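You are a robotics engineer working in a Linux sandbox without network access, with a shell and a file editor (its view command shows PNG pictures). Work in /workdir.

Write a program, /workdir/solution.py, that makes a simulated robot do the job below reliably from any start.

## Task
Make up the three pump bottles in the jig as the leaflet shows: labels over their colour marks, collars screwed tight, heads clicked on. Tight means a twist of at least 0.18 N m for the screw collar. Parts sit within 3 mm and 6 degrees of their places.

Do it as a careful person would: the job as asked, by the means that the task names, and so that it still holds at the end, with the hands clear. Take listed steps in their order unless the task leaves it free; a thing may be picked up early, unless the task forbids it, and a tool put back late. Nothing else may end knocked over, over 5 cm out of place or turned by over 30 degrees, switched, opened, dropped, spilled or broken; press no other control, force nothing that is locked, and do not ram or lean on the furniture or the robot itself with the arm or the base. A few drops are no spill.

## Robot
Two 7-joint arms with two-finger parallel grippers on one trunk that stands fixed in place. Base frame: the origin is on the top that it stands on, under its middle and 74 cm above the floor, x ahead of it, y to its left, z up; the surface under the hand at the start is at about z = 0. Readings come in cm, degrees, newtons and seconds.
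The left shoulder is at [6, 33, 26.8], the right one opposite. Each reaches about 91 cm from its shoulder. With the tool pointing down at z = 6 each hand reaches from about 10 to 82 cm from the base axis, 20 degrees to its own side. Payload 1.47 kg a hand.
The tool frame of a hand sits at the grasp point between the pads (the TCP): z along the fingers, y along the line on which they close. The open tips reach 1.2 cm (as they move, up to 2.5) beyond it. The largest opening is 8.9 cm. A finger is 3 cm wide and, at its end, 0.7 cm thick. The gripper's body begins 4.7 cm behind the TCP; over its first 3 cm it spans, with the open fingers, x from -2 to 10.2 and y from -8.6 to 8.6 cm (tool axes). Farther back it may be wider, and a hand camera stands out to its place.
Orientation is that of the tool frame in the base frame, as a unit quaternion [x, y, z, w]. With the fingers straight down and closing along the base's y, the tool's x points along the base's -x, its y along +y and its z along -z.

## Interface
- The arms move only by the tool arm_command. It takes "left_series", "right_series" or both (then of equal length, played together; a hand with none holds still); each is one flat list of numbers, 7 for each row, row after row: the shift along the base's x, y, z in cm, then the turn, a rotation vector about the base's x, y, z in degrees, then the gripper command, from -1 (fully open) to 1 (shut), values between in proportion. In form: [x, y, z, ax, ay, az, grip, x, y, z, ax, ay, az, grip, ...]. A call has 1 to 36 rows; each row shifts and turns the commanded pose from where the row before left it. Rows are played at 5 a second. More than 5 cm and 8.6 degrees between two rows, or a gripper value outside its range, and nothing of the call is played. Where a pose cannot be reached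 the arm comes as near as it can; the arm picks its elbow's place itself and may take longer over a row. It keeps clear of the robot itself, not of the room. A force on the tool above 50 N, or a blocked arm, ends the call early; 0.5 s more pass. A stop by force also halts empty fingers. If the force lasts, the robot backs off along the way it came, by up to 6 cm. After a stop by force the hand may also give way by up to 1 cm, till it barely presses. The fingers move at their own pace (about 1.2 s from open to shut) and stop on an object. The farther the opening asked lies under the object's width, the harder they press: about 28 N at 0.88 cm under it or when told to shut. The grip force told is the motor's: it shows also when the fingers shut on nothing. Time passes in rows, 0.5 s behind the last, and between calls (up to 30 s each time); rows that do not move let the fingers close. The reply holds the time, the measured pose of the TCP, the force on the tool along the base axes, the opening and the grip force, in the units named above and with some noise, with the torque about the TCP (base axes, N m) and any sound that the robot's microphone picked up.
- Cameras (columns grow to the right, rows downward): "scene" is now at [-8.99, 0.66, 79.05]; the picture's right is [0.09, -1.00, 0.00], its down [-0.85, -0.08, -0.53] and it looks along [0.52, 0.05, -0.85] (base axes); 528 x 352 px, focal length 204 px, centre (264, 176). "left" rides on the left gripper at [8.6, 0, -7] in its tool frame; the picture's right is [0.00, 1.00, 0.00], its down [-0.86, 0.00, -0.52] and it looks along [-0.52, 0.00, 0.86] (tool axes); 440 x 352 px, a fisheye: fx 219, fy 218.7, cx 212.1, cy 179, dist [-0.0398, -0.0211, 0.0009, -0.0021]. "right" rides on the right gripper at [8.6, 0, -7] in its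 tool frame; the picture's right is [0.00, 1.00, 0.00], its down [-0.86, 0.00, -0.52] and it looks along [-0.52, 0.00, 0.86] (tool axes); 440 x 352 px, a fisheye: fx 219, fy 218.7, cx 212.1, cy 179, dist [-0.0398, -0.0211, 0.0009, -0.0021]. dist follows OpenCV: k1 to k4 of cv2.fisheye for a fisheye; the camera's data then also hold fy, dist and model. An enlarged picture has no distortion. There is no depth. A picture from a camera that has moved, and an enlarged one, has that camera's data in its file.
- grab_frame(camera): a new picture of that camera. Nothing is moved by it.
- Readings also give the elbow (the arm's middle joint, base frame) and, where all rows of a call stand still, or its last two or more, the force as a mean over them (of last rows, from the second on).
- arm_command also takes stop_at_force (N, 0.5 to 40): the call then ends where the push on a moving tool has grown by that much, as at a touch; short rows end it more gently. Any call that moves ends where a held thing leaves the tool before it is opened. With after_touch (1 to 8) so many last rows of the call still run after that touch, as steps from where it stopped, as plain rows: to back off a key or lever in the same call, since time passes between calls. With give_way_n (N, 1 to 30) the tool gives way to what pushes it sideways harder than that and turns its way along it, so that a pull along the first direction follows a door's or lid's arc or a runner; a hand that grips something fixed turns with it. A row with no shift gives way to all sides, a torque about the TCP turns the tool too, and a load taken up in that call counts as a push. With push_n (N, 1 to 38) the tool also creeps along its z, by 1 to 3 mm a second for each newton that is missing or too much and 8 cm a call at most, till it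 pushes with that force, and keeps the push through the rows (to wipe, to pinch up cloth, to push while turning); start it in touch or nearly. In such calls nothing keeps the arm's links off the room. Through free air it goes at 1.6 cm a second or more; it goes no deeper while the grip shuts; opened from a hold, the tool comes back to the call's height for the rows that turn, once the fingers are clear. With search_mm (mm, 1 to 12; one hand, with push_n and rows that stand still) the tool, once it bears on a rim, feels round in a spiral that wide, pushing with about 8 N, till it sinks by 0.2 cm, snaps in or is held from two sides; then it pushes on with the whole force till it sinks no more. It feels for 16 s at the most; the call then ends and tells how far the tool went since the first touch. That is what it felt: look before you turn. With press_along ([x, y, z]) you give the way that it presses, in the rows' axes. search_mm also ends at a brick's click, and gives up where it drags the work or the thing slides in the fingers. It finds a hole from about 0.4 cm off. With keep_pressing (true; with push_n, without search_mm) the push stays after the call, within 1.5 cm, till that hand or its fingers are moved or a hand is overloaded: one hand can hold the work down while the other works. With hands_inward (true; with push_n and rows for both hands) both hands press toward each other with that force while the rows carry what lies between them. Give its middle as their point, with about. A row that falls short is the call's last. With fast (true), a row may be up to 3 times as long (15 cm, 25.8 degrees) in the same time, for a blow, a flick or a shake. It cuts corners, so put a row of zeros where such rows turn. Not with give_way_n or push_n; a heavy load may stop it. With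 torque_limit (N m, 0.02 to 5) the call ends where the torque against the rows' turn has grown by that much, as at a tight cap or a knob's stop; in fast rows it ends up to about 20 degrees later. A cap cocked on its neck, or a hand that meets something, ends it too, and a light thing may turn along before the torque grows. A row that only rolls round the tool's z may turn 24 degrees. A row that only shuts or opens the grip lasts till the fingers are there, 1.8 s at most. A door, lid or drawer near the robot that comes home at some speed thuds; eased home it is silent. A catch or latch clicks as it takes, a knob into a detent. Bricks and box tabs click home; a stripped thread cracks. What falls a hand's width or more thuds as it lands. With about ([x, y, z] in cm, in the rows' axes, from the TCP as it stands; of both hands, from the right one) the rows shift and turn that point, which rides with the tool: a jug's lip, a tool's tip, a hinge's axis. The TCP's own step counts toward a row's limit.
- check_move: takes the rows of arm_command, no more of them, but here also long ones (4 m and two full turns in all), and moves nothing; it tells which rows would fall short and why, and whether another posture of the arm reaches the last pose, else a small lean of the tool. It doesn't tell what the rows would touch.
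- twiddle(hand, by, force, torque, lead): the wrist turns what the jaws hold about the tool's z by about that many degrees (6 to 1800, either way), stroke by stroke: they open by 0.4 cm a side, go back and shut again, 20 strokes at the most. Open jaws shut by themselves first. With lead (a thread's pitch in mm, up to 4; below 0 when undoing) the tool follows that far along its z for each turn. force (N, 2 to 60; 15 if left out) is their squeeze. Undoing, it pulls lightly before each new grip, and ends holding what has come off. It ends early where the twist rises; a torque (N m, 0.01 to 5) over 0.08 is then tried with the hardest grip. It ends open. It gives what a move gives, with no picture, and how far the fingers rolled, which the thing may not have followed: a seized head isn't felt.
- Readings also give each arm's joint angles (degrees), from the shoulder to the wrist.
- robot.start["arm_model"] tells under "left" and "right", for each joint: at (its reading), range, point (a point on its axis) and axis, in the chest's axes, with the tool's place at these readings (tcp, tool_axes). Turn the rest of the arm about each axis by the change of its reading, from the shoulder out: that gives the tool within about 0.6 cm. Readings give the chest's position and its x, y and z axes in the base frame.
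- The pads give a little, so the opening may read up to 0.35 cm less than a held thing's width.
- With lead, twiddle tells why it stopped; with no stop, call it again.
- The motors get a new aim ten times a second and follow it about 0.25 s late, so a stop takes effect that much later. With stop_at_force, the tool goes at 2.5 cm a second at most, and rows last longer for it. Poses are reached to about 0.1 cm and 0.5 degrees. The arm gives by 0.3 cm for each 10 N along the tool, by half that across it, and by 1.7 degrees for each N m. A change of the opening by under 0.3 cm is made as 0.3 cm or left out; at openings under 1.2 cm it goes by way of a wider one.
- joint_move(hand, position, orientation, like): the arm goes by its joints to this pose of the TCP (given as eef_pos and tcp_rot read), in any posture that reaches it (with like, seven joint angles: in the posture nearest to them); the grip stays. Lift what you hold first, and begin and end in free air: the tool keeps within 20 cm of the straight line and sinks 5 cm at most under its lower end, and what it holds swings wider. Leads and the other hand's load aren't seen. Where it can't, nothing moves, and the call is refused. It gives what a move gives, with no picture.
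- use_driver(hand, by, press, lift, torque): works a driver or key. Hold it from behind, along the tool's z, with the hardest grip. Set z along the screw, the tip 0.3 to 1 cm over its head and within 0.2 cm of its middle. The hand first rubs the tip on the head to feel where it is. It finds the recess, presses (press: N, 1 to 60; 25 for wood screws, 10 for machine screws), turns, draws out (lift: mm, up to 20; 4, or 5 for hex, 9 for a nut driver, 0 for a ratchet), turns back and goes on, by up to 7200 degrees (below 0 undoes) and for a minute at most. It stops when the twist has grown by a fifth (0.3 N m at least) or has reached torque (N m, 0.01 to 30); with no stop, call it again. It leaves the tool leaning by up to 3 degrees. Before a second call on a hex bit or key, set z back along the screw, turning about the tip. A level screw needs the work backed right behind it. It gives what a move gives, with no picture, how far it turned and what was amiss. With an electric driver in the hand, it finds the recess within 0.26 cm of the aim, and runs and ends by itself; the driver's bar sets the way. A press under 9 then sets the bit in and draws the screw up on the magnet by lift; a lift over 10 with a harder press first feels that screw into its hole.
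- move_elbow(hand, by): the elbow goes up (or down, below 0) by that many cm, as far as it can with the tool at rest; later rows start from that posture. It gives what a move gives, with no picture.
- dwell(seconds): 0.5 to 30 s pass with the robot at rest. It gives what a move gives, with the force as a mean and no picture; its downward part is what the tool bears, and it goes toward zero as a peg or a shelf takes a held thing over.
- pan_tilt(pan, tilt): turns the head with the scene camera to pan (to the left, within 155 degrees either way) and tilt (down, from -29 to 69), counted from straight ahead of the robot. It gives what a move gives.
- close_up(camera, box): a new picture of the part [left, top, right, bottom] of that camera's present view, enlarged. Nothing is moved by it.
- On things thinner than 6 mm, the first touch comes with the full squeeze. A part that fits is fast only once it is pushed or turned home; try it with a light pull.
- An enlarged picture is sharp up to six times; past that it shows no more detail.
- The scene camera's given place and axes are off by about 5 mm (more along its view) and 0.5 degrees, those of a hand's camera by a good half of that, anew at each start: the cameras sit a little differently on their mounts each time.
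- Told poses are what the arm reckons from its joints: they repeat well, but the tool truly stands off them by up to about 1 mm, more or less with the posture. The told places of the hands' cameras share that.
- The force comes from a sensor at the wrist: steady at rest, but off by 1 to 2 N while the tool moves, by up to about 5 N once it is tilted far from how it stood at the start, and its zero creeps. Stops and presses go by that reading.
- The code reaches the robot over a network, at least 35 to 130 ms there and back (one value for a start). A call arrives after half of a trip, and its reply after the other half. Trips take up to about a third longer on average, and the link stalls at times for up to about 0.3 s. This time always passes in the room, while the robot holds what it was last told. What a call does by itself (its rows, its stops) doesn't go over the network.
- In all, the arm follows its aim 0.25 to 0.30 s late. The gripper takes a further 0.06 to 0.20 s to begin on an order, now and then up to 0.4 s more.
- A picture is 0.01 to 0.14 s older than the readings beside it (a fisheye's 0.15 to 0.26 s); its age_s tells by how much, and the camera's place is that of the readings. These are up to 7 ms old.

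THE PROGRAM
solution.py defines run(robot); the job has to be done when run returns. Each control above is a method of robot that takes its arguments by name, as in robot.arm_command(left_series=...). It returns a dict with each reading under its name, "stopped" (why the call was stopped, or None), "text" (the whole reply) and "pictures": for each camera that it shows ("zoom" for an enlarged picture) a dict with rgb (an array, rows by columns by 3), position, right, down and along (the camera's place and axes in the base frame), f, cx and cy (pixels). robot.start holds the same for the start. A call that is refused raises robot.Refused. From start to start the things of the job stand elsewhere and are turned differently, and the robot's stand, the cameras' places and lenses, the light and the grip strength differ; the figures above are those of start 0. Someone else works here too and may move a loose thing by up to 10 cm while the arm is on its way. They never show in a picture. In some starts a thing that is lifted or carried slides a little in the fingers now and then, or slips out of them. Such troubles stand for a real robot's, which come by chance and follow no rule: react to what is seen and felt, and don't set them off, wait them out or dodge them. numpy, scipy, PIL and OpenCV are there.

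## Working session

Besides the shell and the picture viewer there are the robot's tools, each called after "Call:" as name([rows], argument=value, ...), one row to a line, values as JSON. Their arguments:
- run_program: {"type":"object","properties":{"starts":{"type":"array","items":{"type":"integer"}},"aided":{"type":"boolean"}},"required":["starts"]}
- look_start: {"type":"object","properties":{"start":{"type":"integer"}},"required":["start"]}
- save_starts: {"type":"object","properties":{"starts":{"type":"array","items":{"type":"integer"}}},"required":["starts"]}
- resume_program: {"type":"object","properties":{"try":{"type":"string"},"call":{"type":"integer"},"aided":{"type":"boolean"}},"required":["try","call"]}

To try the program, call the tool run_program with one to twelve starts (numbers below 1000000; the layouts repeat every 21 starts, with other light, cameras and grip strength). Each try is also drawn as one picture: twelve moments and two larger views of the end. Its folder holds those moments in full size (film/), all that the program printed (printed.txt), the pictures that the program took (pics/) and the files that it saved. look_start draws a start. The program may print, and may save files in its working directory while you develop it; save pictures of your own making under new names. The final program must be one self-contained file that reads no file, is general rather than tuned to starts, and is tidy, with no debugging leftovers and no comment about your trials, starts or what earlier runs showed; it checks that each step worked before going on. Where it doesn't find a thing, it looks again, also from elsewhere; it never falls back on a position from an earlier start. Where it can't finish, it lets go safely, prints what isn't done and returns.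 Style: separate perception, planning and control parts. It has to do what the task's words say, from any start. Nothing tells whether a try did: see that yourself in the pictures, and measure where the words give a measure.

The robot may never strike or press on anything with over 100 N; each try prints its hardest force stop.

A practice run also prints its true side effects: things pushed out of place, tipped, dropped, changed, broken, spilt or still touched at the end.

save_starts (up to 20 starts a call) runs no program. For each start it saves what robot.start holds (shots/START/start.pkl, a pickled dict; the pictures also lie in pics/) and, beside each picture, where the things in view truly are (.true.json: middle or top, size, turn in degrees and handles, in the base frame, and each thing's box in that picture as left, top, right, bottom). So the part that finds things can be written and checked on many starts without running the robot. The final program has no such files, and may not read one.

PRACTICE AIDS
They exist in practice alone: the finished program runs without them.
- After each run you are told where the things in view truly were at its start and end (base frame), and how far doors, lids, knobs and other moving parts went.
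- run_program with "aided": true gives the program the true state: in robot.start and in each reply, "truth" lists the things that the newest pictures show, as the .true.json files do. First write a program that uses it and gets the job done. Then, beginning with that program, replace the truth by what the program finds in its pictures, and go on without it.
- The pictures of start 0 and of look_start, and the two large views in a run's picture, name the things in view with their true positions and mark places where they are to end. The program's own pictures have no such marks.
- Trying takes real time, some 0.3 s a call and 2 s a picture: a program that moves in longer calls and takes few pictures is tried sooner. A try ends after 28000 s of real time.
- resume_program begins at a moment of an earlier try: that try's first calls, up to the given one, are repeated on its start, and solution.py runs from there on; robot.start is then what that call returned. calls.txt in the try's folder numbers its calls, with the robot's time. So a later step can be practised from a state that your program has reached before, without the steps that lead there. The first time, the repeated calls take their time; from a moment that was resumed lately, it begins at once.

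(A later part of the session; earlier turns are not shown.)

```bash
cd /workdir && cat src/l_plan.py src/k_kin.py
```

```text
class Space:
    """Distances from spheres to a set of things, up to FAR."""

    FAR = 5.0

    def __init__(self, things, doubt=0.0):
        self.solids, self.doubt = [], doubt
        for thing in things:
            for piece in thing.pieces:
                R = thing.T[:3, :3]
                self.solids.append((apply(thing.T, piece.centre), R, np.abs(R) @ piece.half, piece))

    def clearance(self, spheres):
        """The least gap of each set of spheres along the last but one axis; negative on overlap."""
        flat = spheres.reshape(-1, 4)
        x, y, z, radius = np.ascontiguousarray(flat.T)
        radius = radius + self.doubt
        reach = radius + self.FAR
        gaps = np.full(len(flat), self.FAR)
        for centre, R, extent, piece in self.solids:
            near = np.flatnonzero(np.abs(z - centre[2]) < extent[2] + reach)
            near = near[np.abs(y[near] - centre[1]) < extent[1] + reach[near]]
            near = near[np.abs(x[near] - centre[0]) < extent[0] + reach[near]]
            if len(near):
                q = np.abs((flat[near, :3] - centre) @ R) - piece.half
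                across = self._box(q[:, 0] + piece.corner, q[:, 1] + piece.corner) - piece.corner
                gaps[near] = np.minimum(gaps[near], self._box(across, q[:, 2]) - radius[near])
        return gaps.reshape(spheres.shape[:-1]).min(axis=-1)

    @staticmethod
    def _box(a, b):
        return np.hypot(np.maximum(a, 0), np.maximum(b, 0)) + np.minimum(np.maximum(a, b), 0)


def sphere_gaps(sets, others):
    """The least gap between each set of spheres and one other set."""
    flat = sets.reshape(-1, 4)
    gaps = (cdist(flat[:, :3], others[:, :3]) - others[:, 3]).min(axis=1) - flat[:, 3]
    return gaps.reshape(sets.shape[:-1]).min(axis=-1)


def lowest(spheres):
    return (spheres[..., 2] - spheres[..., 3]).min(axis=-1)


def straight(poses, steps):
    """The given poses with evenly spaced ones in between."""
    return np.array([poses[0]] + [between(A, B, (k + 1) / steps) for A, B in zip(poses, poses[1:]) for k in range(steps)])


class Station:
    """A posture from which an arm's tool can follow some poses in straight lines."""

    def __init__(self, arm, poses, trace, cost):
        self.arm, self.poses, self.trace, self.cost = arm, poses, trace, cost
        self.choice = None


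class Planner:
    """Finds postures and routes for one arm at a time."""

    HAND_BULK = np.array([(0, 0, -15, 4.5), (0, 0, -9, 5.5), (9, 0, -8.3, 2.2), (0, 4.5, -4, 4.0), (0, -4.5, -4, 4.0)])

    def __init__(self, world, arms):
        self.world, self.arms = world, arms
        self.random = np.random.default_rng(0)
        self.unreached = {arm: np.full((1, 7), np.inf) for arm in arms}

    def other(self, arm):
        return next(a for a in self.arms if a is not arm)

    def space(self, without=()):
        return Space([t for t in self.world.obstacles() if t not in without and t.name not in without],
                     self.world.doubt)

    def link_gaps(self, arm, Q, space):
        """The least gaps between the arm's links and the room or its own body, and to the other arm's foot."""
        kin, other = arm.kin, self.other(arm).kin
        spheres = kin.spheres(Q, self.HAND_BULK)
        link = np.append(kin.link_of, np.full(len(self.HAND_BULK), 7))
        gaps = space.clearance(spheres[:, (link > 1) & (link < 7)])
        for outer, inner in ((link >= 5, link <= 2), (link == 7, (link == 3) | (link == 4))):
            a, b = spheres[:, outer, None], spheres[:, None, inner]
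            own = np.linalg.norm(a[..., :3] - b[..., :3], axis=-1) - a[..., 3] - b[..., 3]
            gaps = np.minimum(gaps, own.min(axis=(1, 2)) + 0.5)
        return gaps, sphere_gaps(spheres[:, link > 1], other.links[other.link_of < 2])

    def seeds(self, arm, goals):
        kin = arm.kin
        wrists = goals[:, :3, 3] - 22 * goals[:, :3, 2] - kin.shoulder
        heading = np.degrees(np.arctan2(wrists[:, 1], wrists[:, 0])) * kin.axes[0, 2]
        shapes = np.array([(-swivel, -15, swivel, 110, roll, 75, 0) for swivel in (0, -35, 35) for roll in (0, -90, 90)]
                          + [(-swivel, 25, -swivel, 70, 0, 80, 0) for swivel in (-40, 40)]
                          + [(0, -15, 0, 110, 0, -20, 0)], float)
        seeds = np.repeat(shapes[None], len(goals), axis=0)
        seeds[..., 0] += heading[:, None]
        return np.concatenate([np.radians(seeds), np.broadcast_to(arm.joints, (len(goals), 1, 7))], axis=1)

    def stations(self, arm, courses, space):
        """For each list of tool poses the best station, or None. The hand itself is not checked."""
        steps = 3 + int(max([gap(A, B)[1] for A, B in zip(courses[0], courses[0][1:])], default=0) / 20)
        paths = np.array([straight(poses, steps) for poses in courses])
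        seeds = self.seeds(arm, paths[:, 0])
        owner, Q = np.repeat(np.arange(len(paths)), seeds.shape[1]), seeds.reshape(-1, 7)
        found = [None] * len(paths)
        for _ in range(2):
            cramped = {}
            for k, trace, cost, room in sorted(self._traces(arm, paths, owner, Q, space), key=lambda t: t[2]):
                if room > 1.2 and (found[k] is None or cost < found[k].cost):
                    found[k] = Station(arm, courses[k], trace, cost)
                cramped.setdefault(k, trace[0] if room < 3 else None)
            cramped = {k: q for k, q in cramped.items() if q is not None}
            if not cramped:
                break
            Q, swings = np.array(list(cramped.values())), np.array([-1.3, -0.85, -0.4, 0.4, 0.85, 1.3])
            Q = (Q[:, None] + swings[:, None] * arm.kin.swivel(Q)[:, None]).reshape(-1, 7)
            owner = np.repeat(list(cramped), len(swings))
        return found

    def _traces(self, arm, paths, owner, seeds, space):
        """For each seed that leads along its path: the path's number, the joint angles, a cost and the least gap."""
        kin = arm.kin
        Q, good = kin.solve(paths[owner, 0], seeds)
        good &= (kin.slack(Q) > 6) & (cdist(Q, self.unreached[arm], "chebyshev").min(axis=1) > 0.3)
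        if not good.any():
            return []
        owner = owner[good]
        traces, good = kin.follow(Q[good], paths[owner])
        slack = kin.slack(traces).min(axis=1)
        good &= slack > 6
        if not good.any():
            return []
        owner, traces, slack = owner[good], traces[good], slack[good]
        gaps, to_other = (g.reshape(len(traces), -1).min(axis=1) for g in self.link_gaps(arm, traces.reshape(-1, 7), space))
        gaps, J = np.minimum(gaps, to_other - 2), np.degrees(traces)
        costs = (np.maximum(0, 30 - slack) / 20 + np.maximum(0, 4 - gaps) / 2 + np.clip(14 - to_other, 0, 6) / 2
                 + np.maximum(0, 45 - J[..., 3].min(axis=1)) / 25
                 + np.maximum(0, 25 - np.abs(J[..., 5]).min(axis=1)) / 20
                 + 0.3 * (J[:, 0, 2] / 70) ** 2 + 0.3 * (J[:, 0, 4] / 100) ** 2
                 + np.ptp(J[..., :6], axis=1).max(axis=1) / 100
                 + np.abs(J[:, 0] - np.degrees(arm.joints)).sum(axis=1) / 800)
        return zip(owner, traces, costs, gaps)

    def best_station(self, arms, courses, costs, space, batch=24):
        """The cheapest station of any of the arms for any of the courses (its `choice`), or None."""
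        order, best = np.argsort(costs, kind="stable"), None
        for first in range(0, len(order), batch):
            chosen = order[first:first + batch]
            if best and costs[chosen[0]] + 0.4 > best.cost:
                break
            for arm in arms:
                for k, station in zip(chosen, self.stations(arm, [courses[k] for k in chosen], space)):
                    if station:
                        station.cost, station.choice = station.cost + costs[k], k
                        best = station if not best or station.cost < best.cost else best
        return best

    def viewpoint(self, arms, target, distance, azimuth_cost=None, slants=(27, 42), beyond=None):
        """A station from which a hand's camera has a clear view of a point.

        azimuth_cost rates the direction in which the camera stands off from the point.
        """
        sight = np.array([-LENS[0], 0.0, math.sqrt(distance ** 2 - LENS[0] ** 2)])
        poses, costs = [], []
        for azimuth, slant, roll in itertools.product(range(0, 360, 20), slants, (0, -40, 40, -90, 90, 180)):
            out = level(azimuth) * math.sin(math.radians(slant)) + UP * math.cos(math.radians(slant))
            R = turn(out, roll) @ axes(-out, UP) @ axes(sight, (0, 0, -1)).T
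            poses.append(pose(R, target + distance * out - R @ LENS))
            costs.append(angle(R[:, 2], -UP) / 50 + (azimuth_cost(azimuth) if azimuth_cost else 0))
        poses, costs = np.array(poses), np.array(costs)
        space = self.space()
        lenses = poses[:, :3, :3] @ LENS + poses[:, :3, 3]
        rays = target + unit(lenses - target)[:, None] * np.linspace(1.5, distance, 16)[:, None]
        rays = np.concatenate([rays, np.full((*rays.shape[:2], 1), -self.world.doubt)], axis=2)
        hidden = self.space([beyond, "unseen"]).clearance(rays)
        hands = carried(poses, hand_spheres(WIDEST))
        costs += 3.0 * (hidden < 0.1) + np.maximum(0, 1 - hidden) + np.maximum(0, PART_CEILING - lowest(hands)) / 4
        free = space.clearance(hands) > 2.0
        return self.best_station(arms, poses[free, None], costs[free], space)

    def rest(self, arm, busy=None):
        """A station near the arm's own shoulder, away from the spheres `busy` of the other arm."""
        kin, space = arm.kin, self.space()
        courses, costs = [], []
        for heading, radius, height in itertools.product((20, 0, 45, 80, 120, -25), (26, 34), (6, 18, 30)):
            out = level(heading * kin.side)
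            courses.append([pose(axes(-UP + out * height / 30, out), kin.shoulder + radius * out + height * UP)])
            costs.append(abs(heading - 20) / 100 + radius / 30 + height / 40)
        load, best = arm.load(), None
        for station, cost in zip(self.stations(arm, courses, space), costs):
            if station:
                moving = kin.spheres(station.trace[:1], load)[:, np.count_nonzero(kin.link_of < 2):]
                apart = 20.0 if busy is None else min(sphere_gaps(moving, busy)[0], 20.0)
                station.cost += cost + (20 - apart) ** 2 / 60
                if apart > 3 and space.clearance(moving)[0] > 3 and (not best or station.cost < best.cost):
                    best = station
        return best

    def rule_out(self, station):
        """Keeps postures like that of a station from being chosen again."""
        self.unreached[station.arm] = np.vstack([self.unreached[station.arm], station.trace[0]])

    def route(self, arm, goal, stride):
        """Joint angles to pass through on a free way to `goal`, if possible above all loose parts; or None.

        They lie at most `stride` degrees apart.
        """
        way = self._way(arm, goal, PART_CEILING) or self._way(arm, goal, 0.0)
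        return way and [q for a, b in zip(way, way[1:]) for q in self._split(arm.kin, a, b, stride)]

    def _way(self, arm, goal, floor):
        kin, other, start = arm.kin, self.other(arm), arm.joints
        space, load = self.space(), arm.load()
        standing = other.kin.spheres(other.joints[None], other.load())[0]

        def clearance(Q):
            hand = carried(kin.tool(Q), load)
            body = kin.spheres(Q, self.HAND_BULK)[:, np.count_nonzero(kin.link_of < 2):]
            gaps = [space.clearance(hand), self.link_gaps(arm, Q, space)[0], sphere_gaps(body, standing) - 2]
            return np.column_stack([np.min(gaps, axis=0), lowest(hand) - floor + 2.5])

        ends = np.array([start, goal])
        end_gaps, end_tools = clearance(ends) - 0.15, kin.tool(ends)

        def free(Q):
            away = cdist(kin.tool(Q)[:, :3, 3], end_tools[:, :3, 3])
            return (clearance(Q) > np.minimum(2.5, (end_gaps + 0.2 * away[..., None]).min(axis=1))).all(axis=1)

        def passable(a, b):
            count = int(np.degrees(np.abs(b - a) @ (1.2, 1.2, 1, 1, 0.6, 0.6, 0.3)) / 4) + 3
            return free(np.linspace(a, b, count)).all()

        direct = np.linspace(start, goal, 5)
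        detours = [shifted(T, lift * UP + back * unit((kin.shoulder - T[:3, 3]) * (1, 1, 0)))
                   for lift, back in ((6, 0), (14, 0), (8, 12)) for T in kin.tool(direct)]
        extra, good = kin.solve(np.array(detours), np.tile(direct, (3, 1)))
        extra, nodes, known = extra[good], ends, {}
        for spread in (0.15, 0.3, 0.5, 0.8, 0.3, None):
            extra = extra[kin.slack(extra) > 8]
            nodes = np.vstack([nodes, extra[free(extra)][:25]]) if len(extra) else nodes
            way = self._search(nodes, known, passable)
            if way or spread is None:
                return way and list(nodes[way])
            extra = self.random.normal(self.random.choice(np.vstack([direct, direct, nodes[:17]]), 80), spread)

    @staticmethod
    def _search(nodes, known, passable, budget=120):
        """The shortest way from node 0 to node 1, checking links only as they are needed."""
        lengths = cdist(*[nodes * (1.2, 1.2, 1, 1, 0.6, 0.6, 0.4)] * 2) + 0.3
        for _ in range(budget):
            for (a, b), good in known.items():
                if not good:
                    lengths[a, b] = lengths[b, a] = 0
            before = dijkstra(lengths, indices=1, return_predecessors=True)[1]
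            way = [0]
            while way[-1] > 1 or len(way) == 1:
                way.append(before[way[-1]])
            if way[-1] < 0:
                return None
            for link in zip(way, way[1:]):
                if link not in known:
                    known[link] = passable(*nodes[list(link)])
                if not known[link]:
                    break
            else:
                return way
        return None

    def _split(self, kin, a, b, stride):
        """Cuts a joint-space line into stretches that are short and straight enough for joint_move."""
        tools = kin.tool(np.linspace(a, b, 9))
        tips = tools[:, :3, 3]
        bend = np.linalg.norm(tips - np.linspace(tips[0], tips[-1], 9), axis=1).max()
        distance, degrees = np.sum([gap(A, B) for A, B in zip(tools, tools[1:])], axis=0)
        short = max(3 * distance, degrees, *np.degrees(np.abs(b - a))) < stride
        if short and bend < 12 and tips[:, 2].min() > min(tips[0, 2], tips[-1, 2]) - 2.5:
            return [b]
        return self._split(kin, a, (a + b) / 2, stride) + self._split(kin, (a + b) / 2, b, stride)


# ---------------------------------------------------------------------------------------------
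# Planning: where the arms can go without touching anything.
# ---------------------------------------------------------------------------------------------

class Kinematics:
    """An arm's joints. Link frames coincide with the base axes when all joints read zero."""

    def __init__(self, model, chest):
        self.limits = np.radians(model["range"])
        self.points = np.array(model["point"]) + chest
        self._set_axes(unit(model["axis"]))
        self.rest = pose(np.array(model["tool_axes"]).T, np.array(model["tcp"]) + chest)
        frames = self.frames(-np.radians([model["at"]]))[0]
        self.points = np.array([apply(frames[i], self.points[i]) for i in range(7)])
        self._set_axes(np.array([frames[i, :3, :3] @ self.axes[i] for i in range(7)]))
        self.rest = frames[7] @ self.rest
        self.shoulder = self.points[0]
        self.side = math.copysign(1, self.shoulder[1] - chest[1])
        rows = [(link, beads(np.multiply(a, (1, self.side, 1)), np.multiply(b, (1, self.side, 1)), radius))
                for link, a, b, radius in LINKS]
        self.link_of = np.concatenate([np.full(len(spheres), link) for link, spheres in rows])
        self.links = np.vstack([spheres for _, spheres in rows])
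        self.links[:, :2] += self.shoulder[:2]

    def _set_axes(self, joint_axes):
        self.axes = joint_axes
        self.skew = np.array([np.cross(np.eye(3), a) for a in joint_axes])
        self.skew2 = self.skew @ self.skew

    def frames(self, Q):
        """Poses of the fixed foot and the seven links, for each row of joint angles."""
        steps = np.zeros((len(Q), 7, 4, 4))
        R = np.eye(3) + np.sin(Q)[..., None, None] * self.skew + (1 - np.cos(Q))[..., None, None] * self.skew2
        steps[..., :3, :3] = R
        steps[..., :3, 3] = self.points - (R @ self.points[..., None])[..., 0]
        steps[..., 3, 3] = 1
        frames = np.empty((len(Q), 8, 4, 4))
        frames[:, 0] = np.eye(4)
        for i in range(7):
            frames[:, i + 1] = frames[:, i] @ steps[:, i]
        return frames

    def tool(self, Q):
        return self.frames(Q)[:, 7] @ self.rest

    def spheres(self, Q, hand):
        """Spheres round the links and then those of `hand`, for each row of joint angles."""
        frames = self.frames(Q)
        F = frames[:, self.link_of]
        links = np.empty((len(Q), len(self.links), 4))
        links[..., :3] = (F[..., :3, :3] @ self.links[:, :3, None])[..., 0] + F[..., :3, 3]
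        links[..., 3] = self.links[:, 3]
        return np.concatenate([links, carried(frames[:, 7] @ self.rest, hand)], axis=1)

    def _motions(self, Q):
        """The tool's pose, and how each joint shifts and turns it."""
        frames = self.frames(Q)
        tool = frames[:, 7] @ self.rest
        A = (frames[:, :7, :3, :3] @ self.axes[..., None])[..., 0]
        P = (frames[:, :7, :3, :3] @ self.points[..., None])[..., 0] + frames[:, :7, :3, 3]
        return tool, np.concatenate([np.cross(A, tool[:, None, :3, 3] - P) / 30, A], axis=2)

    def swivel(self, Q):
        """The joint motion that swings the elbow and leaves the tool at rest."""
        return np.linalg.svd(self._motions(Q)[1])[0][..., 6]

    def _step(self, Q, goals, damping):
        tool, J = self._motions(Q)
        error = np.concatenate([(goals[..., :3, 3] - tool[:, :3, 3]) / 30,
                                rot_log(goals[..., :3, :3] @ tool[:, :3, :3].transpose(0, 2, 1))], axis=1)
        weights = np.linalg.solve(J.transpose(0, 2, 1) @ J + damping * np.eye(6), error[..., None])
        return (J @ weights)[..., 0], np.linalg.norm(error, axis=1)

    def solve(self, goals, seeds, rounds=40):
        """Joint angles near each seed that reach its goal, and which of them do."""
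        Q = np.array(seeds, float)
        for _ in range(rounds):
            step, error = self._step(Q, goals, 2e-3)
            step *= np.minimum(1, 0.5 / (np.abs(step).max(axis=1, keepdims=True) + 1e-9))
            Q += step
            Q[:, 6] = (Q[:, 6] + np.pi) % (2 * np.pi) - np.pi
            Q = np.clip(Q, self.limits[:, 0], self.limits[:, 1])
        return Q, self._step(Q, goals, 2e-3)[1] < 1e-3

    def follow(self, Q, paths):
        """The joint angles that the controller passes through along each path of close poses."""
        Q = np.array(Q, float)
        trace, good = [], np.ones(len(Q), bool)
        for k in range(paths.shape[1]):
            before = Q
            for _ in range(3):
                step, error = self._step(Q, paths[:, k], 1e-5)
                Q = Q + np.clip(step, -0.5, 0.5)
            good &= (error < 3e-3) & (np.abs(Q - before).max(axis=1) < 0.45)
            trace.append(Q)
        return np.stack(trace, axis=1), good

    def slack(self, Q):
        """Degrees left to the nearest joint limit."""
        return np.degrees(np.minimum(Q - self.limits[:, 0], self.limits[:, 1] - Q).min(axis=-1))
```

```bash
cd /workdir && cat src/f_find.py src/d_colour.py
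```

```text
def hiders(view, point, things):
    """Those of the things that can come between a camera and something at a point."""
    def before(thing, piece):
        local, eye = (apply(inverse(thing.T), p) - piece.centre for p in (point, view.eye))
        nearest = np.clip(local, -piece.half, piece.half)
        return (eye - nearest) @ (local - nearest) < 0

    return [thing for thing in things if any(before(thing, piece) for piece in thing.pieces)]


def blockers(world, but=None):
    """The things that stand up from the table, save one."""
    things = [t for t in world.fixtures() if t.name in ("jig", "rack", "post")]
    return things + [part for part in world.parts if part is not but]


def sightings(world, views, part):
    """Places on the ground over which most views show the colour of a part, the likeliest first."""
    step, kind = 0.4, part.kind
    places = world.grounded(apply(world.bench, grid((-36, 32), (-60, 59), 0, step)))
    points = places + min(kind.width / 2, 1.2) * UP
    things = blockers(world) + [Thing("leaflet", LEAFLET, shifted(world.leaflet, (-1, 0, 0)))]
    raised_ = places[..., 2] > JIG_TOP - 1
    votes, weights = 0, 0.02
    for view in views:
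        values, seen = view.read(EVIDENCE[part.name](view) * (1 if kind is BOTTLE else oddness(view)), points, view.cover(things))
        seen[raised_] = view.read(values, points[raised_], view.cover([t for t in things if t.name not in ("jig", "rack")]))[1]
        weight = seen * 30 / np.maximum(np.linalg.norm(points - view.eye, axis=-1), 30)
        votes, weights = votes + weight * values, weights + weight
    votes = (votes / weights * world.on_table(places, 0.5)).astype(np.float32)
    size = min(kind.width / 3, 1.2) / step
    blobs = cv2.GaussianBlur(votes, (0, 0), size)
    if kind is not BOTTLE:
        blobs -= cv2.GaussianBlur(votes, (0, 0), 3.5 * size)
    peaks = np.argwhere((blobs >= cv2.dilate(blobs, np.ones((13, 13), np.uint8))) & (blobs > 0.12))
    return [places[i, j] for i, j in sorted(peaks, key=lambda peak: -blobs[tuple(peak)])]


def best_views(views, point, things, count):
    """The sharpest of the views in which a point is in plain sight, with what covers each."""
    usable = []
    for view in sorted(views, key=lambda v: -v.scale(point)):
        cover = view.cover(hiders(view, point, things))
        if view.read(cover, point[None], cover)[1][0]:
            usable.append((view, cover))
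        if len(usable) == count:
            break
    return [view for view, _ in usable], [cover for _, cover in usable]


RESTING = (1.5, 1.5, 0.05, 0.2, 0.2, 25)
ANYHOW = (1.0, 1.0, 0.6, 15, 15, 15)
SUNK = (0.5, 0.5, 0.5, 3, 3, 15)
UNMOVED = (0.04, 0.04, 0.04, 0.3, 0.3, 0.3)
SLID = (0.04, 0.04, 0.4, 0.3, 0.3, 0.3)
SWUNG = (0.1, 0.04, 0.4, 0.5, 5, 0.5)
FINE = (0.3, 0.2, 0.12)


def search_pose(world, part, place, views):
    """The best fit of a part that lies anyhow near a place on the ground, or None if no view shows it."""
    kind, evidence = part.kind, EVIDENCE[part.name]
    views, covers = best_views(views, place + UP, blockers(world, part), 4)
    if not views:
        return None
    long = kind.size > 4
    guesses = [kind.laid(turn(UP, yaw) @ R, place) for R, period in kind.rests + kind.leans
               for yaw in range(0, period or 1, 15 if long else 30)]
    if long:
        guesses += [shifted(T, slide * T[:3, 2]) for T in guesses[::2] if T[2, 2] < 0.5 for slide in (-2.5, 2.5)]
    reach = 0.5 + kind.size / 5
    fits = [Fit(kind, T, views[:3], evidence, RESTING, (reach, reach / 2), covers[:3]) for T in guesses]
    fits = [Fit(kind, fit.T, views, evidence, ANYHOW, (0.6, *FINE), covers)
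            for fit in sorted(fits, key=lambda f: -f.score)[:6]]
    return prefer_resting(part, sorted(fits, key=lambda f: -f.score)[:3], views, covers)


def prefer_resting(part, fits, views, covers):
    """The best fit that lies flat on the ground near one of some free fits, unless the first is clearly better."""
    kind, flats = part.kind, []
    for fit in fits:
        R, middle = kind.levelled(fit.T[:3, :3]), apply(fit.T, kind.middle)
        T = min((kind.laid(R, np.append(middle[:2], z)) for z in (0.0, BOARD_TOP, JIG_TOP, RACK_TOP)),
                key=lambda T: abs(apply(T, kind.middle)[2] - middle[2]))
        flats.append(Fit(kind, T, views, EVIDENCE[part.name], RESTING, FINE, covers))
    flat = max(flats, key=lambda f: f.score)
    return fits[0] if fits[0].score > flat.score + 0.1 else flat


def refit(world, part, views, spread, reaches=(0.6, *FINE), hidden_by=()):
    """The fit of a part near where it is thought to be."""
    covers = [view.cover([*hiders(view, part.middle, blockers(world, part)), *hidden_by]) for view in views]
    return Fit(part.shape, part.T, views, EVIDENCE[part.name], spread, reaches, covers)


def measure(world, part, views):
    """The best fit of a part in close views of it, or None."""
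    if part.propped:
        return refit(world, part, views, SUNK, (1.0, 0.6, *FINE))
    return search_pose(world, part, world.grounded(part.middle), views)


def candidates(world, wanted, views, ruled_out):
    """Parts like a missing one that some views may show, each with its score, the best first."""
    kind, found = wanted.kind, []
    taken = [part.middle for part in world.parts + ruled_out if part.name == wanted.name]

    def fresh(point):
        return all(math.dist(point[:2], other[:2]) > 1.5 for other in taken)

    holes = [(shifted(world.seat(kind, pocket), kind.perch * UP), pocket if world.suits(wanted, pocket) else None)
             for pocket in world.vacant(kind)]
    if kind is INSERT:
        holes += [(world.bench @ pose(None, (*hole, RACK_TOP)), None) for hole in RACK_HOLES]
    for T, pocket in holes:
        part = Part(kind, T, wanted.colour, True, pocket)
        if fresh(part.middle):
            fit = refit(world, part, best_views(views, part.middle, blockers(world), 4)[0], (0.3, 0.3, 0.1, 1, 1, 30))
            found.append((fit.score, Part(kind, fit.T, wanted.colour, True, pocket)))
    for place in [place for place in sightings(world, views, wanted) if fresh(place)][:4]:
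        if not any(score > 0.5 for score, _ in found):
            fit = search_pose(world, wanted, place, views)
            if fit and fresh(apply(fit.T, kind.middle)):
                found.append((fit.score, Part(kind, fit.T, wanted.colour)))
    return sorted(found, key=lambda item: -item[0])


def fit_in_hand(part, T, view, tool, width):
    """The pose of a held part: T, unless a view clearly shows that it has slid or swung between the pads."""
    kind, across = part.kind, tool[:3, 1]
    frame = axes(np.cross(across, np.cross(across, UP)) + 1e-3 * tool[:3, 2], np.cross(across, UP) + 1e-3 * tool[:3, 0])
    pads = apply(tool, (0, 0, finger_reach(width) - 0.8))

    def fit(slide, swing, spread, reaches):
        R = turn(across, swing)
        guess = pose(R, pads + slide * frame[:, 2] - R @ pads) @ T
        return Fit(kind, guess, [view], EVIDENCE[part.name], spread, reaches, frame=frame, pivot=pads)

    unmoved = fit(0, 0, UNMOVED, FINE)
    top_heavy = kind is BOTTLE and part.tilt > 20
    slides, swings = ((0, 0.7, 1.4), (0, -12, 12, -25, 25)) if top_heavy else ((0, 0.5), (0,))
    spread = SWUNG if top_heavy or kind in (COLLAR, HEAD) else SLID
    moved = max((fit(slide, swing, spread, (0.7, 0.4, *FINE)) for slide in slides for swing in swings), key=lambda f: f.score)
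    return moved.T if moved.score > max(unmoved.score + 0.12, 0.3) else T


def face_colour(world, views, image, T, centre, half, but=None):
    """The mean of an image over a patch that faces along the x axis of T, and how well it was seen."""
    patch = apply(T, centre + grid((-half[1], half[1]), (-half[0], half[0]), 0, 0.3)[..., ::-1])
    middle, total, weight = apply(T, centre), 0.0, 0.0
    for view in views:
        facing = T[:3, 0] @ unit(view.eye - middle)
        if facing > 0.2:
            cover = view.cover(hiders(view, middle + 0.3 * T[:3, 0], blockers(world, but)))
            values, seen = view.read(image(view), patch, cover)
            share = min(facing * view.scale(middle) / 5, 1) / seen.size
            total, weight = total + share * values[seen].sum(), weight + share * seen.sum()
    return total / max(weight, 1e-6), weight


def label_chances(world, bottle, views):
    """For each side of a bottle, how much it looks like the labelled one: 0.5 where it was not seen."""
    chances = []
    for side in range(4):
        colour, weight = face_colour(world, views, EVIDENCE[bottle.name], bottle.T @ pose(turn(UP, 90 * side)),
                                     np.array([2.2, 0, 5.5]), (1.0, 1.8), bottle)
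        chances.append(0.5 + (0.5 - colour) * min(weight / 0.5, 1))
    return np.array(chances)


def turn_to_label(world, bottle, views):
    """Turns a bottle's frame to the side that most likely bears the label; tells whether that is certain."""
    chances = label_chances(world, bottle, views)
    bottle.T = bottle.T @ pose(turn(UP, 90 * np.argmax(chances)))
    second, best = np.sort(chances)[-2:]
    print("label", bottle.name, chances)  # DEV
    return best > 0.7 and best - second > 0.15


def read_marks(world, views):
    """The colours of the marks in front of the pockets, or None if the views leave them in doubt."""
    front = world.bench @ pose(turn(UP, 180))
    found = {}
    for colour, (pocket, y) in itertools.product(COLOURS, enumerate(POCKET_PLACES)):
        value, weight = face_colour(world, views, EVIDENCE[f"{colour} bottle"], front, np.array([4.5, -y, 3.55]), (1.5, 0.45))
        found[colour, pocket] = value * min(weight / 0.5, 1)
    orders = sorted((sum(found[colour, pocket] for pocket, colour in enumerate(order)), order)
                    for order in itertools.permutations(COLOURS))
    return orders[-1][1] if orders[-1][0] - orders[-2][0] > 0.5 else None


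def cached(make):
    """Lets a view remember the image that `make` derives from it."""
    def lookup(view):
        if make not in view.maps:
            view.maps[make] = np.ascontiguousarray(make(view), np.float32)
        return view.maps[make]
    return lookup


@cached
def smoothed(view):
    return cv2.GaussianBlur(view.rgb.astype(np.float32), (0, 0), 0.7 if view.distortion is not None else 1.0)


@cached
def brightness(view):
    return 2 * np.log(smoothed(view).mean(axis=2) + 6)


def balance(camera, views, bench):
    """Takes the lit parts of the jig's top as the camera's white."""
    spots = np.concatenate([grid((x, x), (-13, 13), JIG_TOP, 0.5) for x in (-3.4, 3.4)])
    colours = np.concatenate([values[seen] for values, seen in
                              (view.read(smoothed(view), apply(bench, spots), view.cover()) for view in views)])
    light = colours.sum(axis=1)
    camera.white = np.median(colours[light >= np.median(light)], axis=0)


def ramp(values, low, high):
    return np.clip((values - low) / (high - low), 0, 1)


@cached
def tones(view):
    """Log ratios of red and of blue to green, and log lightness, all against white."""
    rgb = (smoothed(view) + 3) / (view.camera.white + 3)
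    return [np.log(rgb[..., 0] / rgb[..., 1]), np.log(rgb[..., 2] / rgb[..., 1]), np.log(rgb.mean(axis=2))]


@cached
def pinkness(view):
    red, blue, _ = tones(view)
    return ramp(red + 0.5 * blue, 0.18, 0.5)


@cached
def greenness(view):
    red, blue, _ = tones(view)
    return ramp(-red - blue, 0.25, 0.65) * ramp(-red, 0.05, 0.25)


@cached
def blueness(view):
    red, blue, _ = tones(view)
    return ramp(blue - red, 0.4, 0.75) * ramp(blue, 0.1, 0.25)


@cached
def yellowness(view):
    red, blue, _ = tones(view)
    return ramp(-red - blue, 0.1, 0.28) * ramp(red, -0.05, 0.05)


@cached
def blackness(view):
    """Black plastic is dark, or a plain grey where a lamp glints on it."""
    red, blue, light = tones(view)
    red, blue = (cv2.GaussianBlur(tone, (0, 0), 1.0) for tone in (red, blue))
    plain = ramp(np.hypot(red + 0.03, 0.5 * (blue - 0.08)), 0.09, 0.04)
    unsaturated = ramp(np.hypot(red + 0.03, blue - 0.08), 0.4, 0.25)
    return np.minimum(0.8 * ramp(-light, 0.8, 1.6) + 0.45 * plain, 1) * unsaturated


@cached
def whiteness(view):
    """White plastic is light, and less tinted than what lies round it."""
    red, blue, light = tones(view)
    tint = np.hypot(red, blue - 0.01)
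    window = min(int(view.focal[0] / 16), 75) * 2 + 1
    around = np.clip(cv2.medianBlur(np.uint8(np.minimum(tint * 500, 255)), window) / 500, 0.1, 0.2)
    return ramp(tint / around, 0.8, 0.2) * ramp(light, -1.4, -0.8) * (0.75 + 0.25 * ramp(light, -0.6, 0.3))


@cached
def oddness(view):
    """How much a spot differs from its surroundings, which neither a plain edge nor a broad glare does."""
    ratio = np.log((smoothed(view) + 6) / (cv2.medianBlur(view.rgb, 23) + 6.0))
    light = ratio.mean(axis=2, keepdims=True)
    return ramp(np.linalg.norm(ratio - 0.85 * light, axis=2), 0.035, 0.1)


EVIDENCE = {"pink bottle": pinkness, "green bottle": greenness, "blue bottle": blueness,
            "collar": yellowness, "head": blackness, "insert": whiteness}
```

```bash
cd /workdir && cat src/c_view.py src/e_fit.py
```

```text
# ---------------------------------------------------------------------------------------------
# Perception: pictures, and the poses of the things in them.
# ---------------------------------------------------------------------------------------------

class Camera:
    """What has been learnt of a camera: the error of its told pose and its colour cast."""

    def __init__(self, name):
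        self.name = name
        self.correction = np.eye(4)
        self.white = None


class View:
    """A picture, with the spheres that the robot filled when it was taken."""

    def __init__(self, camera, picture, told, robot_spheres):
        self.camera, self.told, self.robot_spheres = camera, told, robot_spheres
        self.rgb = np.asarray(picture["rgb"], np.uint8)
        self.size = np.array(self.rgb.shape[1::-1])
        self.focal = np.array([picture["f"], picture.get("fy", picture["f"])])
        self.centre = np.array([picture["cx"], picture["cy"]]) - 0.5
        self.distortion = picture["dist"] if picture.get("model") == "fisheye" else None
        self.maps = {}

    @property
    def T(self):
        return self.told @ self.camera.correction

    @property
    def eye(self):
        return self.T[:3, 3]

    def local(self, points, T=None):
        T = self.T if T is None else T
        return (np.asarray(points, float) - T[:3, 3]) @ T[:3, :3]

    def pixels(self, local):
        if self.distortion is None:
            return self.centre + self.focal * local[..., :2] / np.maximum(local[..., 2:], 1e-2)
        radius = np.linalg.norm(local[..., :2], axis=-1, keepdims=True) + 1e-9
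        slant = np.arctan2(radius, local[..., 2:])
        bent = slant * np.polyval([*self.distortion[::-1], 1], np.minimum(slant, 1.3) ** 2)
        return self.centre + self.focal * local[..., :2] * bent / radius

    def project(self, points):
        return self.pixels(self.local(points))

    def scale(self, point):
        """Pixels to a cm at a point."""
        local = self.local(point)
        return self.focal[0] / max(local[2] if self.distortion is None else np.linalg.norm(local), 1.0)

    def sample(self, image, pixels):
        rows = np.asarray(pixels, np.float32).reshape(len(pixels), -1, 2)
        values = cv2.remap(image, rows, None, cv2.INTER_LINEAR, borderMode=cv2.BORDER_REPLICATE)
        return values.reshape(np.shape(pixels)[:-1] + image.shape[2:])

    def inside(self, pixels):
        """Which pixels lie in the picture and, for a fisheye, in its lit circle."""
        good = np.all((pixels > 1) & (pixels < self.size - 2), axis=-1)
        if self.distortion is not None:
            good &= np.linalg.norm((pixels - self.centre) / self.focal, axis=-1) < 0.93
        return good

    def paint(self, mask, points):
        """Fills the picture of a convex body."""
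        local = self.local(points)
        local = local[local[:, 2] > 0.1 * np.linalg.norm(local, axis=1)]
        if len(local) >= 3:
            rim = local[cv2.convexHull((local[:, :2] / local[:, 2:]).astype(np.float32), returnPoints=False)[:, 0]]
            rim = np.linspace(rim, np.roll(rim, -1, axis=0), 6, endpoint=False, axis=1).reshape(-1, 3)
            cv2.fillPoly(mask, [np.rint(self.pixels(rim) * 8).astype(np.int32)], 1, shift=3)

    def robot_mask(self):
        if "robot" not in self.maps:
            mask = np.zeros(self.rgb.shape[:2], np.uint8)
            around = np.arange(12) * np.pi / 6
            for *centre, radius in self.robot_spheres:
                out = np.array(centre) - self.eye
                if out @ self.T[:3, 2] > 0 and np.linalg.norm(out) > radius + 1:
                    R = axes(out, self.T[:3, 0] + 0.01)
                    self.paint(mask, centre + 1.1 * radius * (np.outer(np.cos(around), R[:, 0])
                                                             + np.outer(np.sin(around), R[:, 1])))
            self.maps["robot"] = cv2.dilate(mask, np.ones((5, 5), np.uint8))
        return self.maps["robot"]

    def cover(self, things=()):
        """A mask of the pixels that the robot or one of the things takes up."""
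        mask = self.robot_mask().copy()
        for thing in things:
            for piece in thing.pieces:
                self.paint(mask, apply(thing.T, piece.points))
        return mask

    def read(self, image, points, cover):
        """The image's values at points of the room, and which of the points are in plain view."""
        local = self.local(points)
        pixels = self.pixels(local)
        seen = self.inside(pixels) & (local[..., 2] > 1) & (self.sample(cover, pixels) == 0)
        return self.sample(image, pixels), seen


def grid(xs, ys, z, step):
    """Points of a level grid, with x along the first axis."""
    X, Y = np.meshgrid(np.arange(xs[0], xs[1] + 1e-6, step), np.arange(ys[0], ys[1] + 1e-6, step), indexing="ij")
    return np.stack([X, Y, np.full_like(X, z)], axis=-1)


def find_bench(view):
    """The rough bench frame, from the blue board with the pale jig on it, and how well they match."""
    rgb = view.rgb.astype(np.float32) + 4
    blue, cover, step = np.log(rgb[..., 2] / rgb[..., 0]), view.cover(), 0.5
    near = grid((-22, 18), (-42, 42), 0, step)
    on_jig = within(near, JIG_SPAN)
    by_jig = within(near, ((-6, 9), (-16, 16)))
    board = np.where(within(near, BOARD_SPAN), 1.0 * ~by_jig, -1.0)
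    jig = np.where(on_jig, -1.0, 1.0 * within(near, ((-4.5, 7.5), (-17, 17))))
    best = (-1.0, None)
    for yaw in range(-12, 13, 2):
        frame = pose(turn(UP, yaw))
        places = apply(frame, grid((-5, 80), (-80, 70), 0, step))
        score = 0
        for template, height in ((board, BOARD_TOP), (jig, JIG_TOP)):
            values, seen = view.read(blue, places + height * UP, cover)
            low, high = np.percentile(values[seen], (30, 93))
            signed = np.clip((values - (low + high) / 2) / (high - low) * 4, -1, 1) * seen
            score = score + cv2.matchTemplate(signed.astype(np.float32), template.astype(np.float32), cv2.TM_CCORR)
        score /= np.abs(board).sum() + np.abs(jig).sum()
        i, j = np.unravel_index(np.argmax(score), score.shape)
        if score[i, j] > best[0]:
            best = (score[i, j], shifted(frame, places[i, j] - apply(frame, near[0, 0])))
    return best[1], best[0]


def find_leaflet(view, bench):
    """The pose of the leaning leaflet: the band of white paper and black print behind the board."""
    rgb = view.rgb.astype(np.float32) + 4
    grey = np.log(rgb.mean(axis=2))
    print_ = np.minimum(cv2.morphologyEx(grey, cv2.MORPH_BLACKHAT, np.ones((5, 5), np.uint8)), 0.3)
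    plane = bench @ pose(turn((0, 1, 0), LEAFLET_LEAN), (LEAFLET_FOOT, 0, 0))
    sheet = grid((4, LEAFLET_LENGTH - 2), (-45, 45), 0, 0.5)[..., ::-1]
    cover = view.cover([Thing("rack", FIXTURES["rack"], shifted(bench, 3 * UP))])
    score = 0
    for image in (grey + print_, print_, np.log(rgb[..., 2] / rgb[..., 0])):
        values, seen = view.read(image, apply(plane, sheet), cover)
        score = score + ((values - values[seen].mean()) / values[seen].std() * seen).sum(axis=0)
    offset = sheet[0, np.argmax(np.convolve(score, np.ones(int(4 * LEAFLET_HALF) + 1), "same")), 1]
    return plane @ pose(None, (0, offset, 0))


class Edges:
    """Points of a model that ought to lie on edges in one view, and the edges found near them."""

    def __init__(self, view, model, T, evidence, cover, reach):
        self.view = view
        self.scale = view.scale(apply(T, model.middle))
        spacing = max(model.size / 14, 1.5 / self.scale)
        groups = [(self._trace(model.outlined, T, spacing), evidence(view), 1)] if model.outlined else []
        for rim, facing, polarity in model.rims:
            if facing * T[:3, 2] @ unit(view.eye - apply(T, rim.centre)) > 0.3:
                groups.append((self._trace([rim], T, spacing), brightness(view), polarity))
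        found = [self._search(*trace, image, sign, cover, max(reach * self.scale, 2.5)) for trace, image, sign in groups]
        empty = (np.zeros((0, 3)), np.zeros((0, 2)), np.zeros((0, 2)), np.zeros(0), np.zeros(0))
        self.points, self.normals, self.targets, self.strength, self.support = map(np.concatenate, zip(empty, *found))

    def _trace(self, pieces, T, spacing):
        """Evenly spaced points on the joint silhouette of some pieces, their pixels and outward normals."""
        view, hulls, traces = self.view, [], []
        depth = max(view.local(apply(T, pieces[0].centre))[2], 1.0)
        for piece in pieces:
            flat = self._flat(T, piece.points)
            order = cv2.convexHull(flat.astype(np.float32), returnPoints=False)[:, 0]
            order = np.append(order, order[0])
            run = np.append(0, np.cumsum(np.linalg.norm(np.diff(flat[order], axis=0), axis=1)))
            at = np.linspace(0, run[-1], max(8, int(run[-1] * depth / spacing)), endpoint=False)
            edge = np.minimum(np.searchsorted(run, at, "right"), len(run) - 1) - 1
            a, b = piece.points[order[edge]], piece.points[order[edge + 1]]
            share = (at - run[edge]) / np.maximum(run[edge + 1] - run[edge], 1e-12)
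            traces.append((a + share[:, None] * (b - a), unit(b - a)))
            hulls.append(flat[order])
        points, ways = [], []
        for k, (P, way) in enumerate(traces):
            flat, keep = self._flat(T, P), np.ones(len(P), bool)
            for hull in hulls[:k] + hulls[k + 1:]:
                outward = unit(np.diff(hull, axis=0))[:, ::-1] * (1, -1)
                keep &= (flat @ outward.T - (hull[:-1] * outward).sum(axis=1)).max(axis=1) > 0.06 / depth
            points.append(P[keep])
            ways.append(way[keep])
        points, ways = np.vstack(points), np.vstack(ways)
        pixels = view.project(apply(T, points))
        return points, pixels, unit(view.project(apply(T, points + 0.02 * ways)) - pixels)[:, ::-1] * (1, -1)

    def _flat(self, T, points):
        local = self.view.local(apply(T, points))
        return local[:, :2] / np.maximum(local[:, 2:], 0.5)

    def _search(self, points, pixels, normals, image, polarity, cover, reach):
        """Along each normal, where the image steps down the most."""
        view, count, window = self.view, 10, 4
        offsets = np.arange(-count - window, count + window + 1) * reach / count
        lines = pixels[:, None] + offsets[:, None] * normals[:, None]
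        if len(points):
            open_ = view.inside(lines) & (view.sample(cover, lines) == 0)
            keep = open_[:, count - 2:-count + 2].all(axis=1)
            points, pixels, normals, lines, open_ = points[keep], pixels[keep], normals[keep], lines[keep], open_[keep]
        if not len(points):
            return points, normals, pixels, np.zeros(0), np.zeros(0)
        kernel = np.sign(np.arange(-window, window + 1.0))[None] / window

        def steps(values):
            return -cv2.filter2D(values, -1, kernel)[:, window:-window]

        step = np.clip(polarity * steps(view.sample(image, lines)), 0, 1) * open_[:, window:-window]
        change = np.linalg.norm(steps(view.sample(smoothed(view), lines)), axis=2)
        merit = np.sqrt(step) * change / (change.max(axis=1, keepdims=True) + 4)
        best = np.argmax((merit * (1 - 0.35 * np.linspace(-1, 1, 2 * count + 1) ** 2))[:, 1:-1], axis=1) + 1
        rows = np.arange(len(best))
        before, here, after = (merit[rows, best + k] for k in (-1, 0, 1))
        shift = np.clip((after - before) / np.maximum(4 * here - 2 * (before + after), 1e-6), -1, 1)
        targets = pixels + ((best + shift - count) * reach / count)[:, None] * normals
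        return points, normals, targets, np.minimum(here * 1.5, 1), np.minimum(merit[:, count] * 1.5, 1)

    def misses(self, T, eye=None):
        """How far, in cm, each point lies outside its edge."""
        pixels = self.view.pixels(self.view.local(apply(T, self.points), eye))
        return ((pixels - self.targets) * self.normals).sum(axis=1) / self.scale


class Fit:
    """The pose of a model that best matches the edges in some views.

    `spread` says how far the pose may leave the guess: cm along and degrees about the axes of
    `frame`, turning about `pivot`. The mounting errors of `cameras` are found along with it.
    `score`, from 0 to 1, tells how much of the outline lies on an edge.
    """

    MOUNT_SPREAD = (0.3, 0.3, 0.4, 0.4, 0.4, 0.4)

    def __init__(self, model, guess, views, evidence, spread, reaches, covers=None, frame=np.eye(3), pivot=None, cameras=()):
        self.guess, self.frame, self.cameras = guess, frame, list(cameras)
        self.pivot = apply(guess, model.middle) if pivot is None else pivot
        covers = covers or [view.robot_mask() for view in views]
        self.spread = np.concatenate([spread] + [self.MOUNT_SPREAD] * len(cameras)).astype(float)
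        self.spread.reshape(-1, 6)[:, 3:] *= np.pi / 180
        x = np.zeros(len(self.spread))
        for k, camera in enumerate(self.cameras, 1):
            x[6 * k:6 * k + 6] = *camera.correction[:3, 3], *rot_log(camera.correction[:3, :3])
        for reach in reaches:
            self.edges = [Edges(view, model, self._pose(x), evidence, cover, reach) for view, cover in zip(views, covers)]
            self.edges = [e for e in self.edges if len(e.points) >= 6]
            if self.edges:
                x = self._improve(x, reach)
            for k, camera in enumerate(self.cameras, 1):
                camera.correction = self._mount(x, k)
        self.T = self._pose(x)
        self.scores = {e.view: float(np.mean(e.strength / (1 + (e.misses(self.T) / self._noise(e, 0.06)) ** 2)))
                       for e in self.edges}
        weights = [len(e.points) * e.scale for e in self.edges]
        self.score = float(np.average(list(self.scores.values()), weights=weights)) if self.edges else 0.0

    def _pose(self, x):
        R = rot_exp(self.frame @ x[3:6])
        return pose(R, self.pivot + self.frame @ x[:3] - R @ self.pivot) @ self.guess

    @staticmethod
    def _mount(x, k):
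        return pose(rot_exp(x[6 * k + 3:6 * k + 6]), x[6 * k:6 * k + 3])

    @staticmethod
    def _noise(edges, floor):
        return math.hypot(floor, 0.9 / edges.scale)

    def _misses(self, x):
        T = self._pose(x)
        mounts = {camera: self._mount(x, k) for k, camera in enumerate(self.cameras, 1)}
        return np.concatenate([e.misses(T, e.view.told @ mounts.get(e.view.camera, e.view.camera.correction))
                               for e in self.edges])

    def _improve(self, x, reach):
        misses = self._misses(x)
        J = np.column_stack([(self._misses(x + 1e-4 * d) - misses) / 1e-4 for d in np.eye(len(x))])
        noise = np.concatenate([np.full(len(e.points), self._noise(e, 0.03)) for e in self.edges])
        trust = np.concatenate([e.strength ** 2 * 24 / max(len(e.points), 24) for e in self.edges]) / noise ** 2
        step = np.zeros(len(x))
        for width in (1.0, 0.5, 0.25, 0.25):
            weights = trust / (1 + ((misses + J @ step) / np.maximum(noise, width * reach)) ** 2) ** 2
            step = -np.linalg.solve(J.T @ (weights[:, None] * J) + np.diag(self.spread ** -2),
                                    J.T @ (weights * misses) + x / self.spread ** 2)
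        return x + step


class JigTop:
    """The model of the jig's top face, in the bench frame."""

    middle = np.array([0.0, 0.0, JIG_TOP])
    size = 5.0
    outlined = []
    rims = [(Piece((JIG_TOP, 0, 4.5, 13.5)), 1, 1)] + [
        (Piece((JIG_TOP, 0, POCKET_HALF, POCKET_HALF), at=(0.0, y)), 1, -1) for y in POCKET_PLACES]


def centre_jig(view, bench):
    """The bench frame moved to where a view shows the jig's bright top with its three pockets."""
    step, near = 0.2, grid((-6, 6), (-15, 15), JIG_TOP, 0.2)
    pockets = np.any([within(near - (0, y, 0), [(-POCKET_HALF, POCKET_HALF)] * 2) for y in POCKET_PLACES], axis=0)
    template = np.where(pockets, -1.0, np.where(within(near, JIG_SPAN), 1.0, -0.5))
    places, best = grid((-10, 10), (-19, 19), JIG_TOP, step), (-1.0, bench)
    for yaw in range(-4, 5):
        frame = bench @ pose(turn(UP, yaw))
        values, seen = view.read(brightness(view), apply(frame, places), view.cover())
        values[~seen] = np.median(values)
        score = cv2.matchTemplate(values, template.astype(np.float32), cv2.TM_CCOEFF_NORMED)
        i, j = np.unravel_index(np.argmax(score), score.shape)
        if score[i, j] > best[0]:
            best = (score[i, j], frame @ pose(None, places[i, j] - near[0, 0]))
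    return best[1]
```

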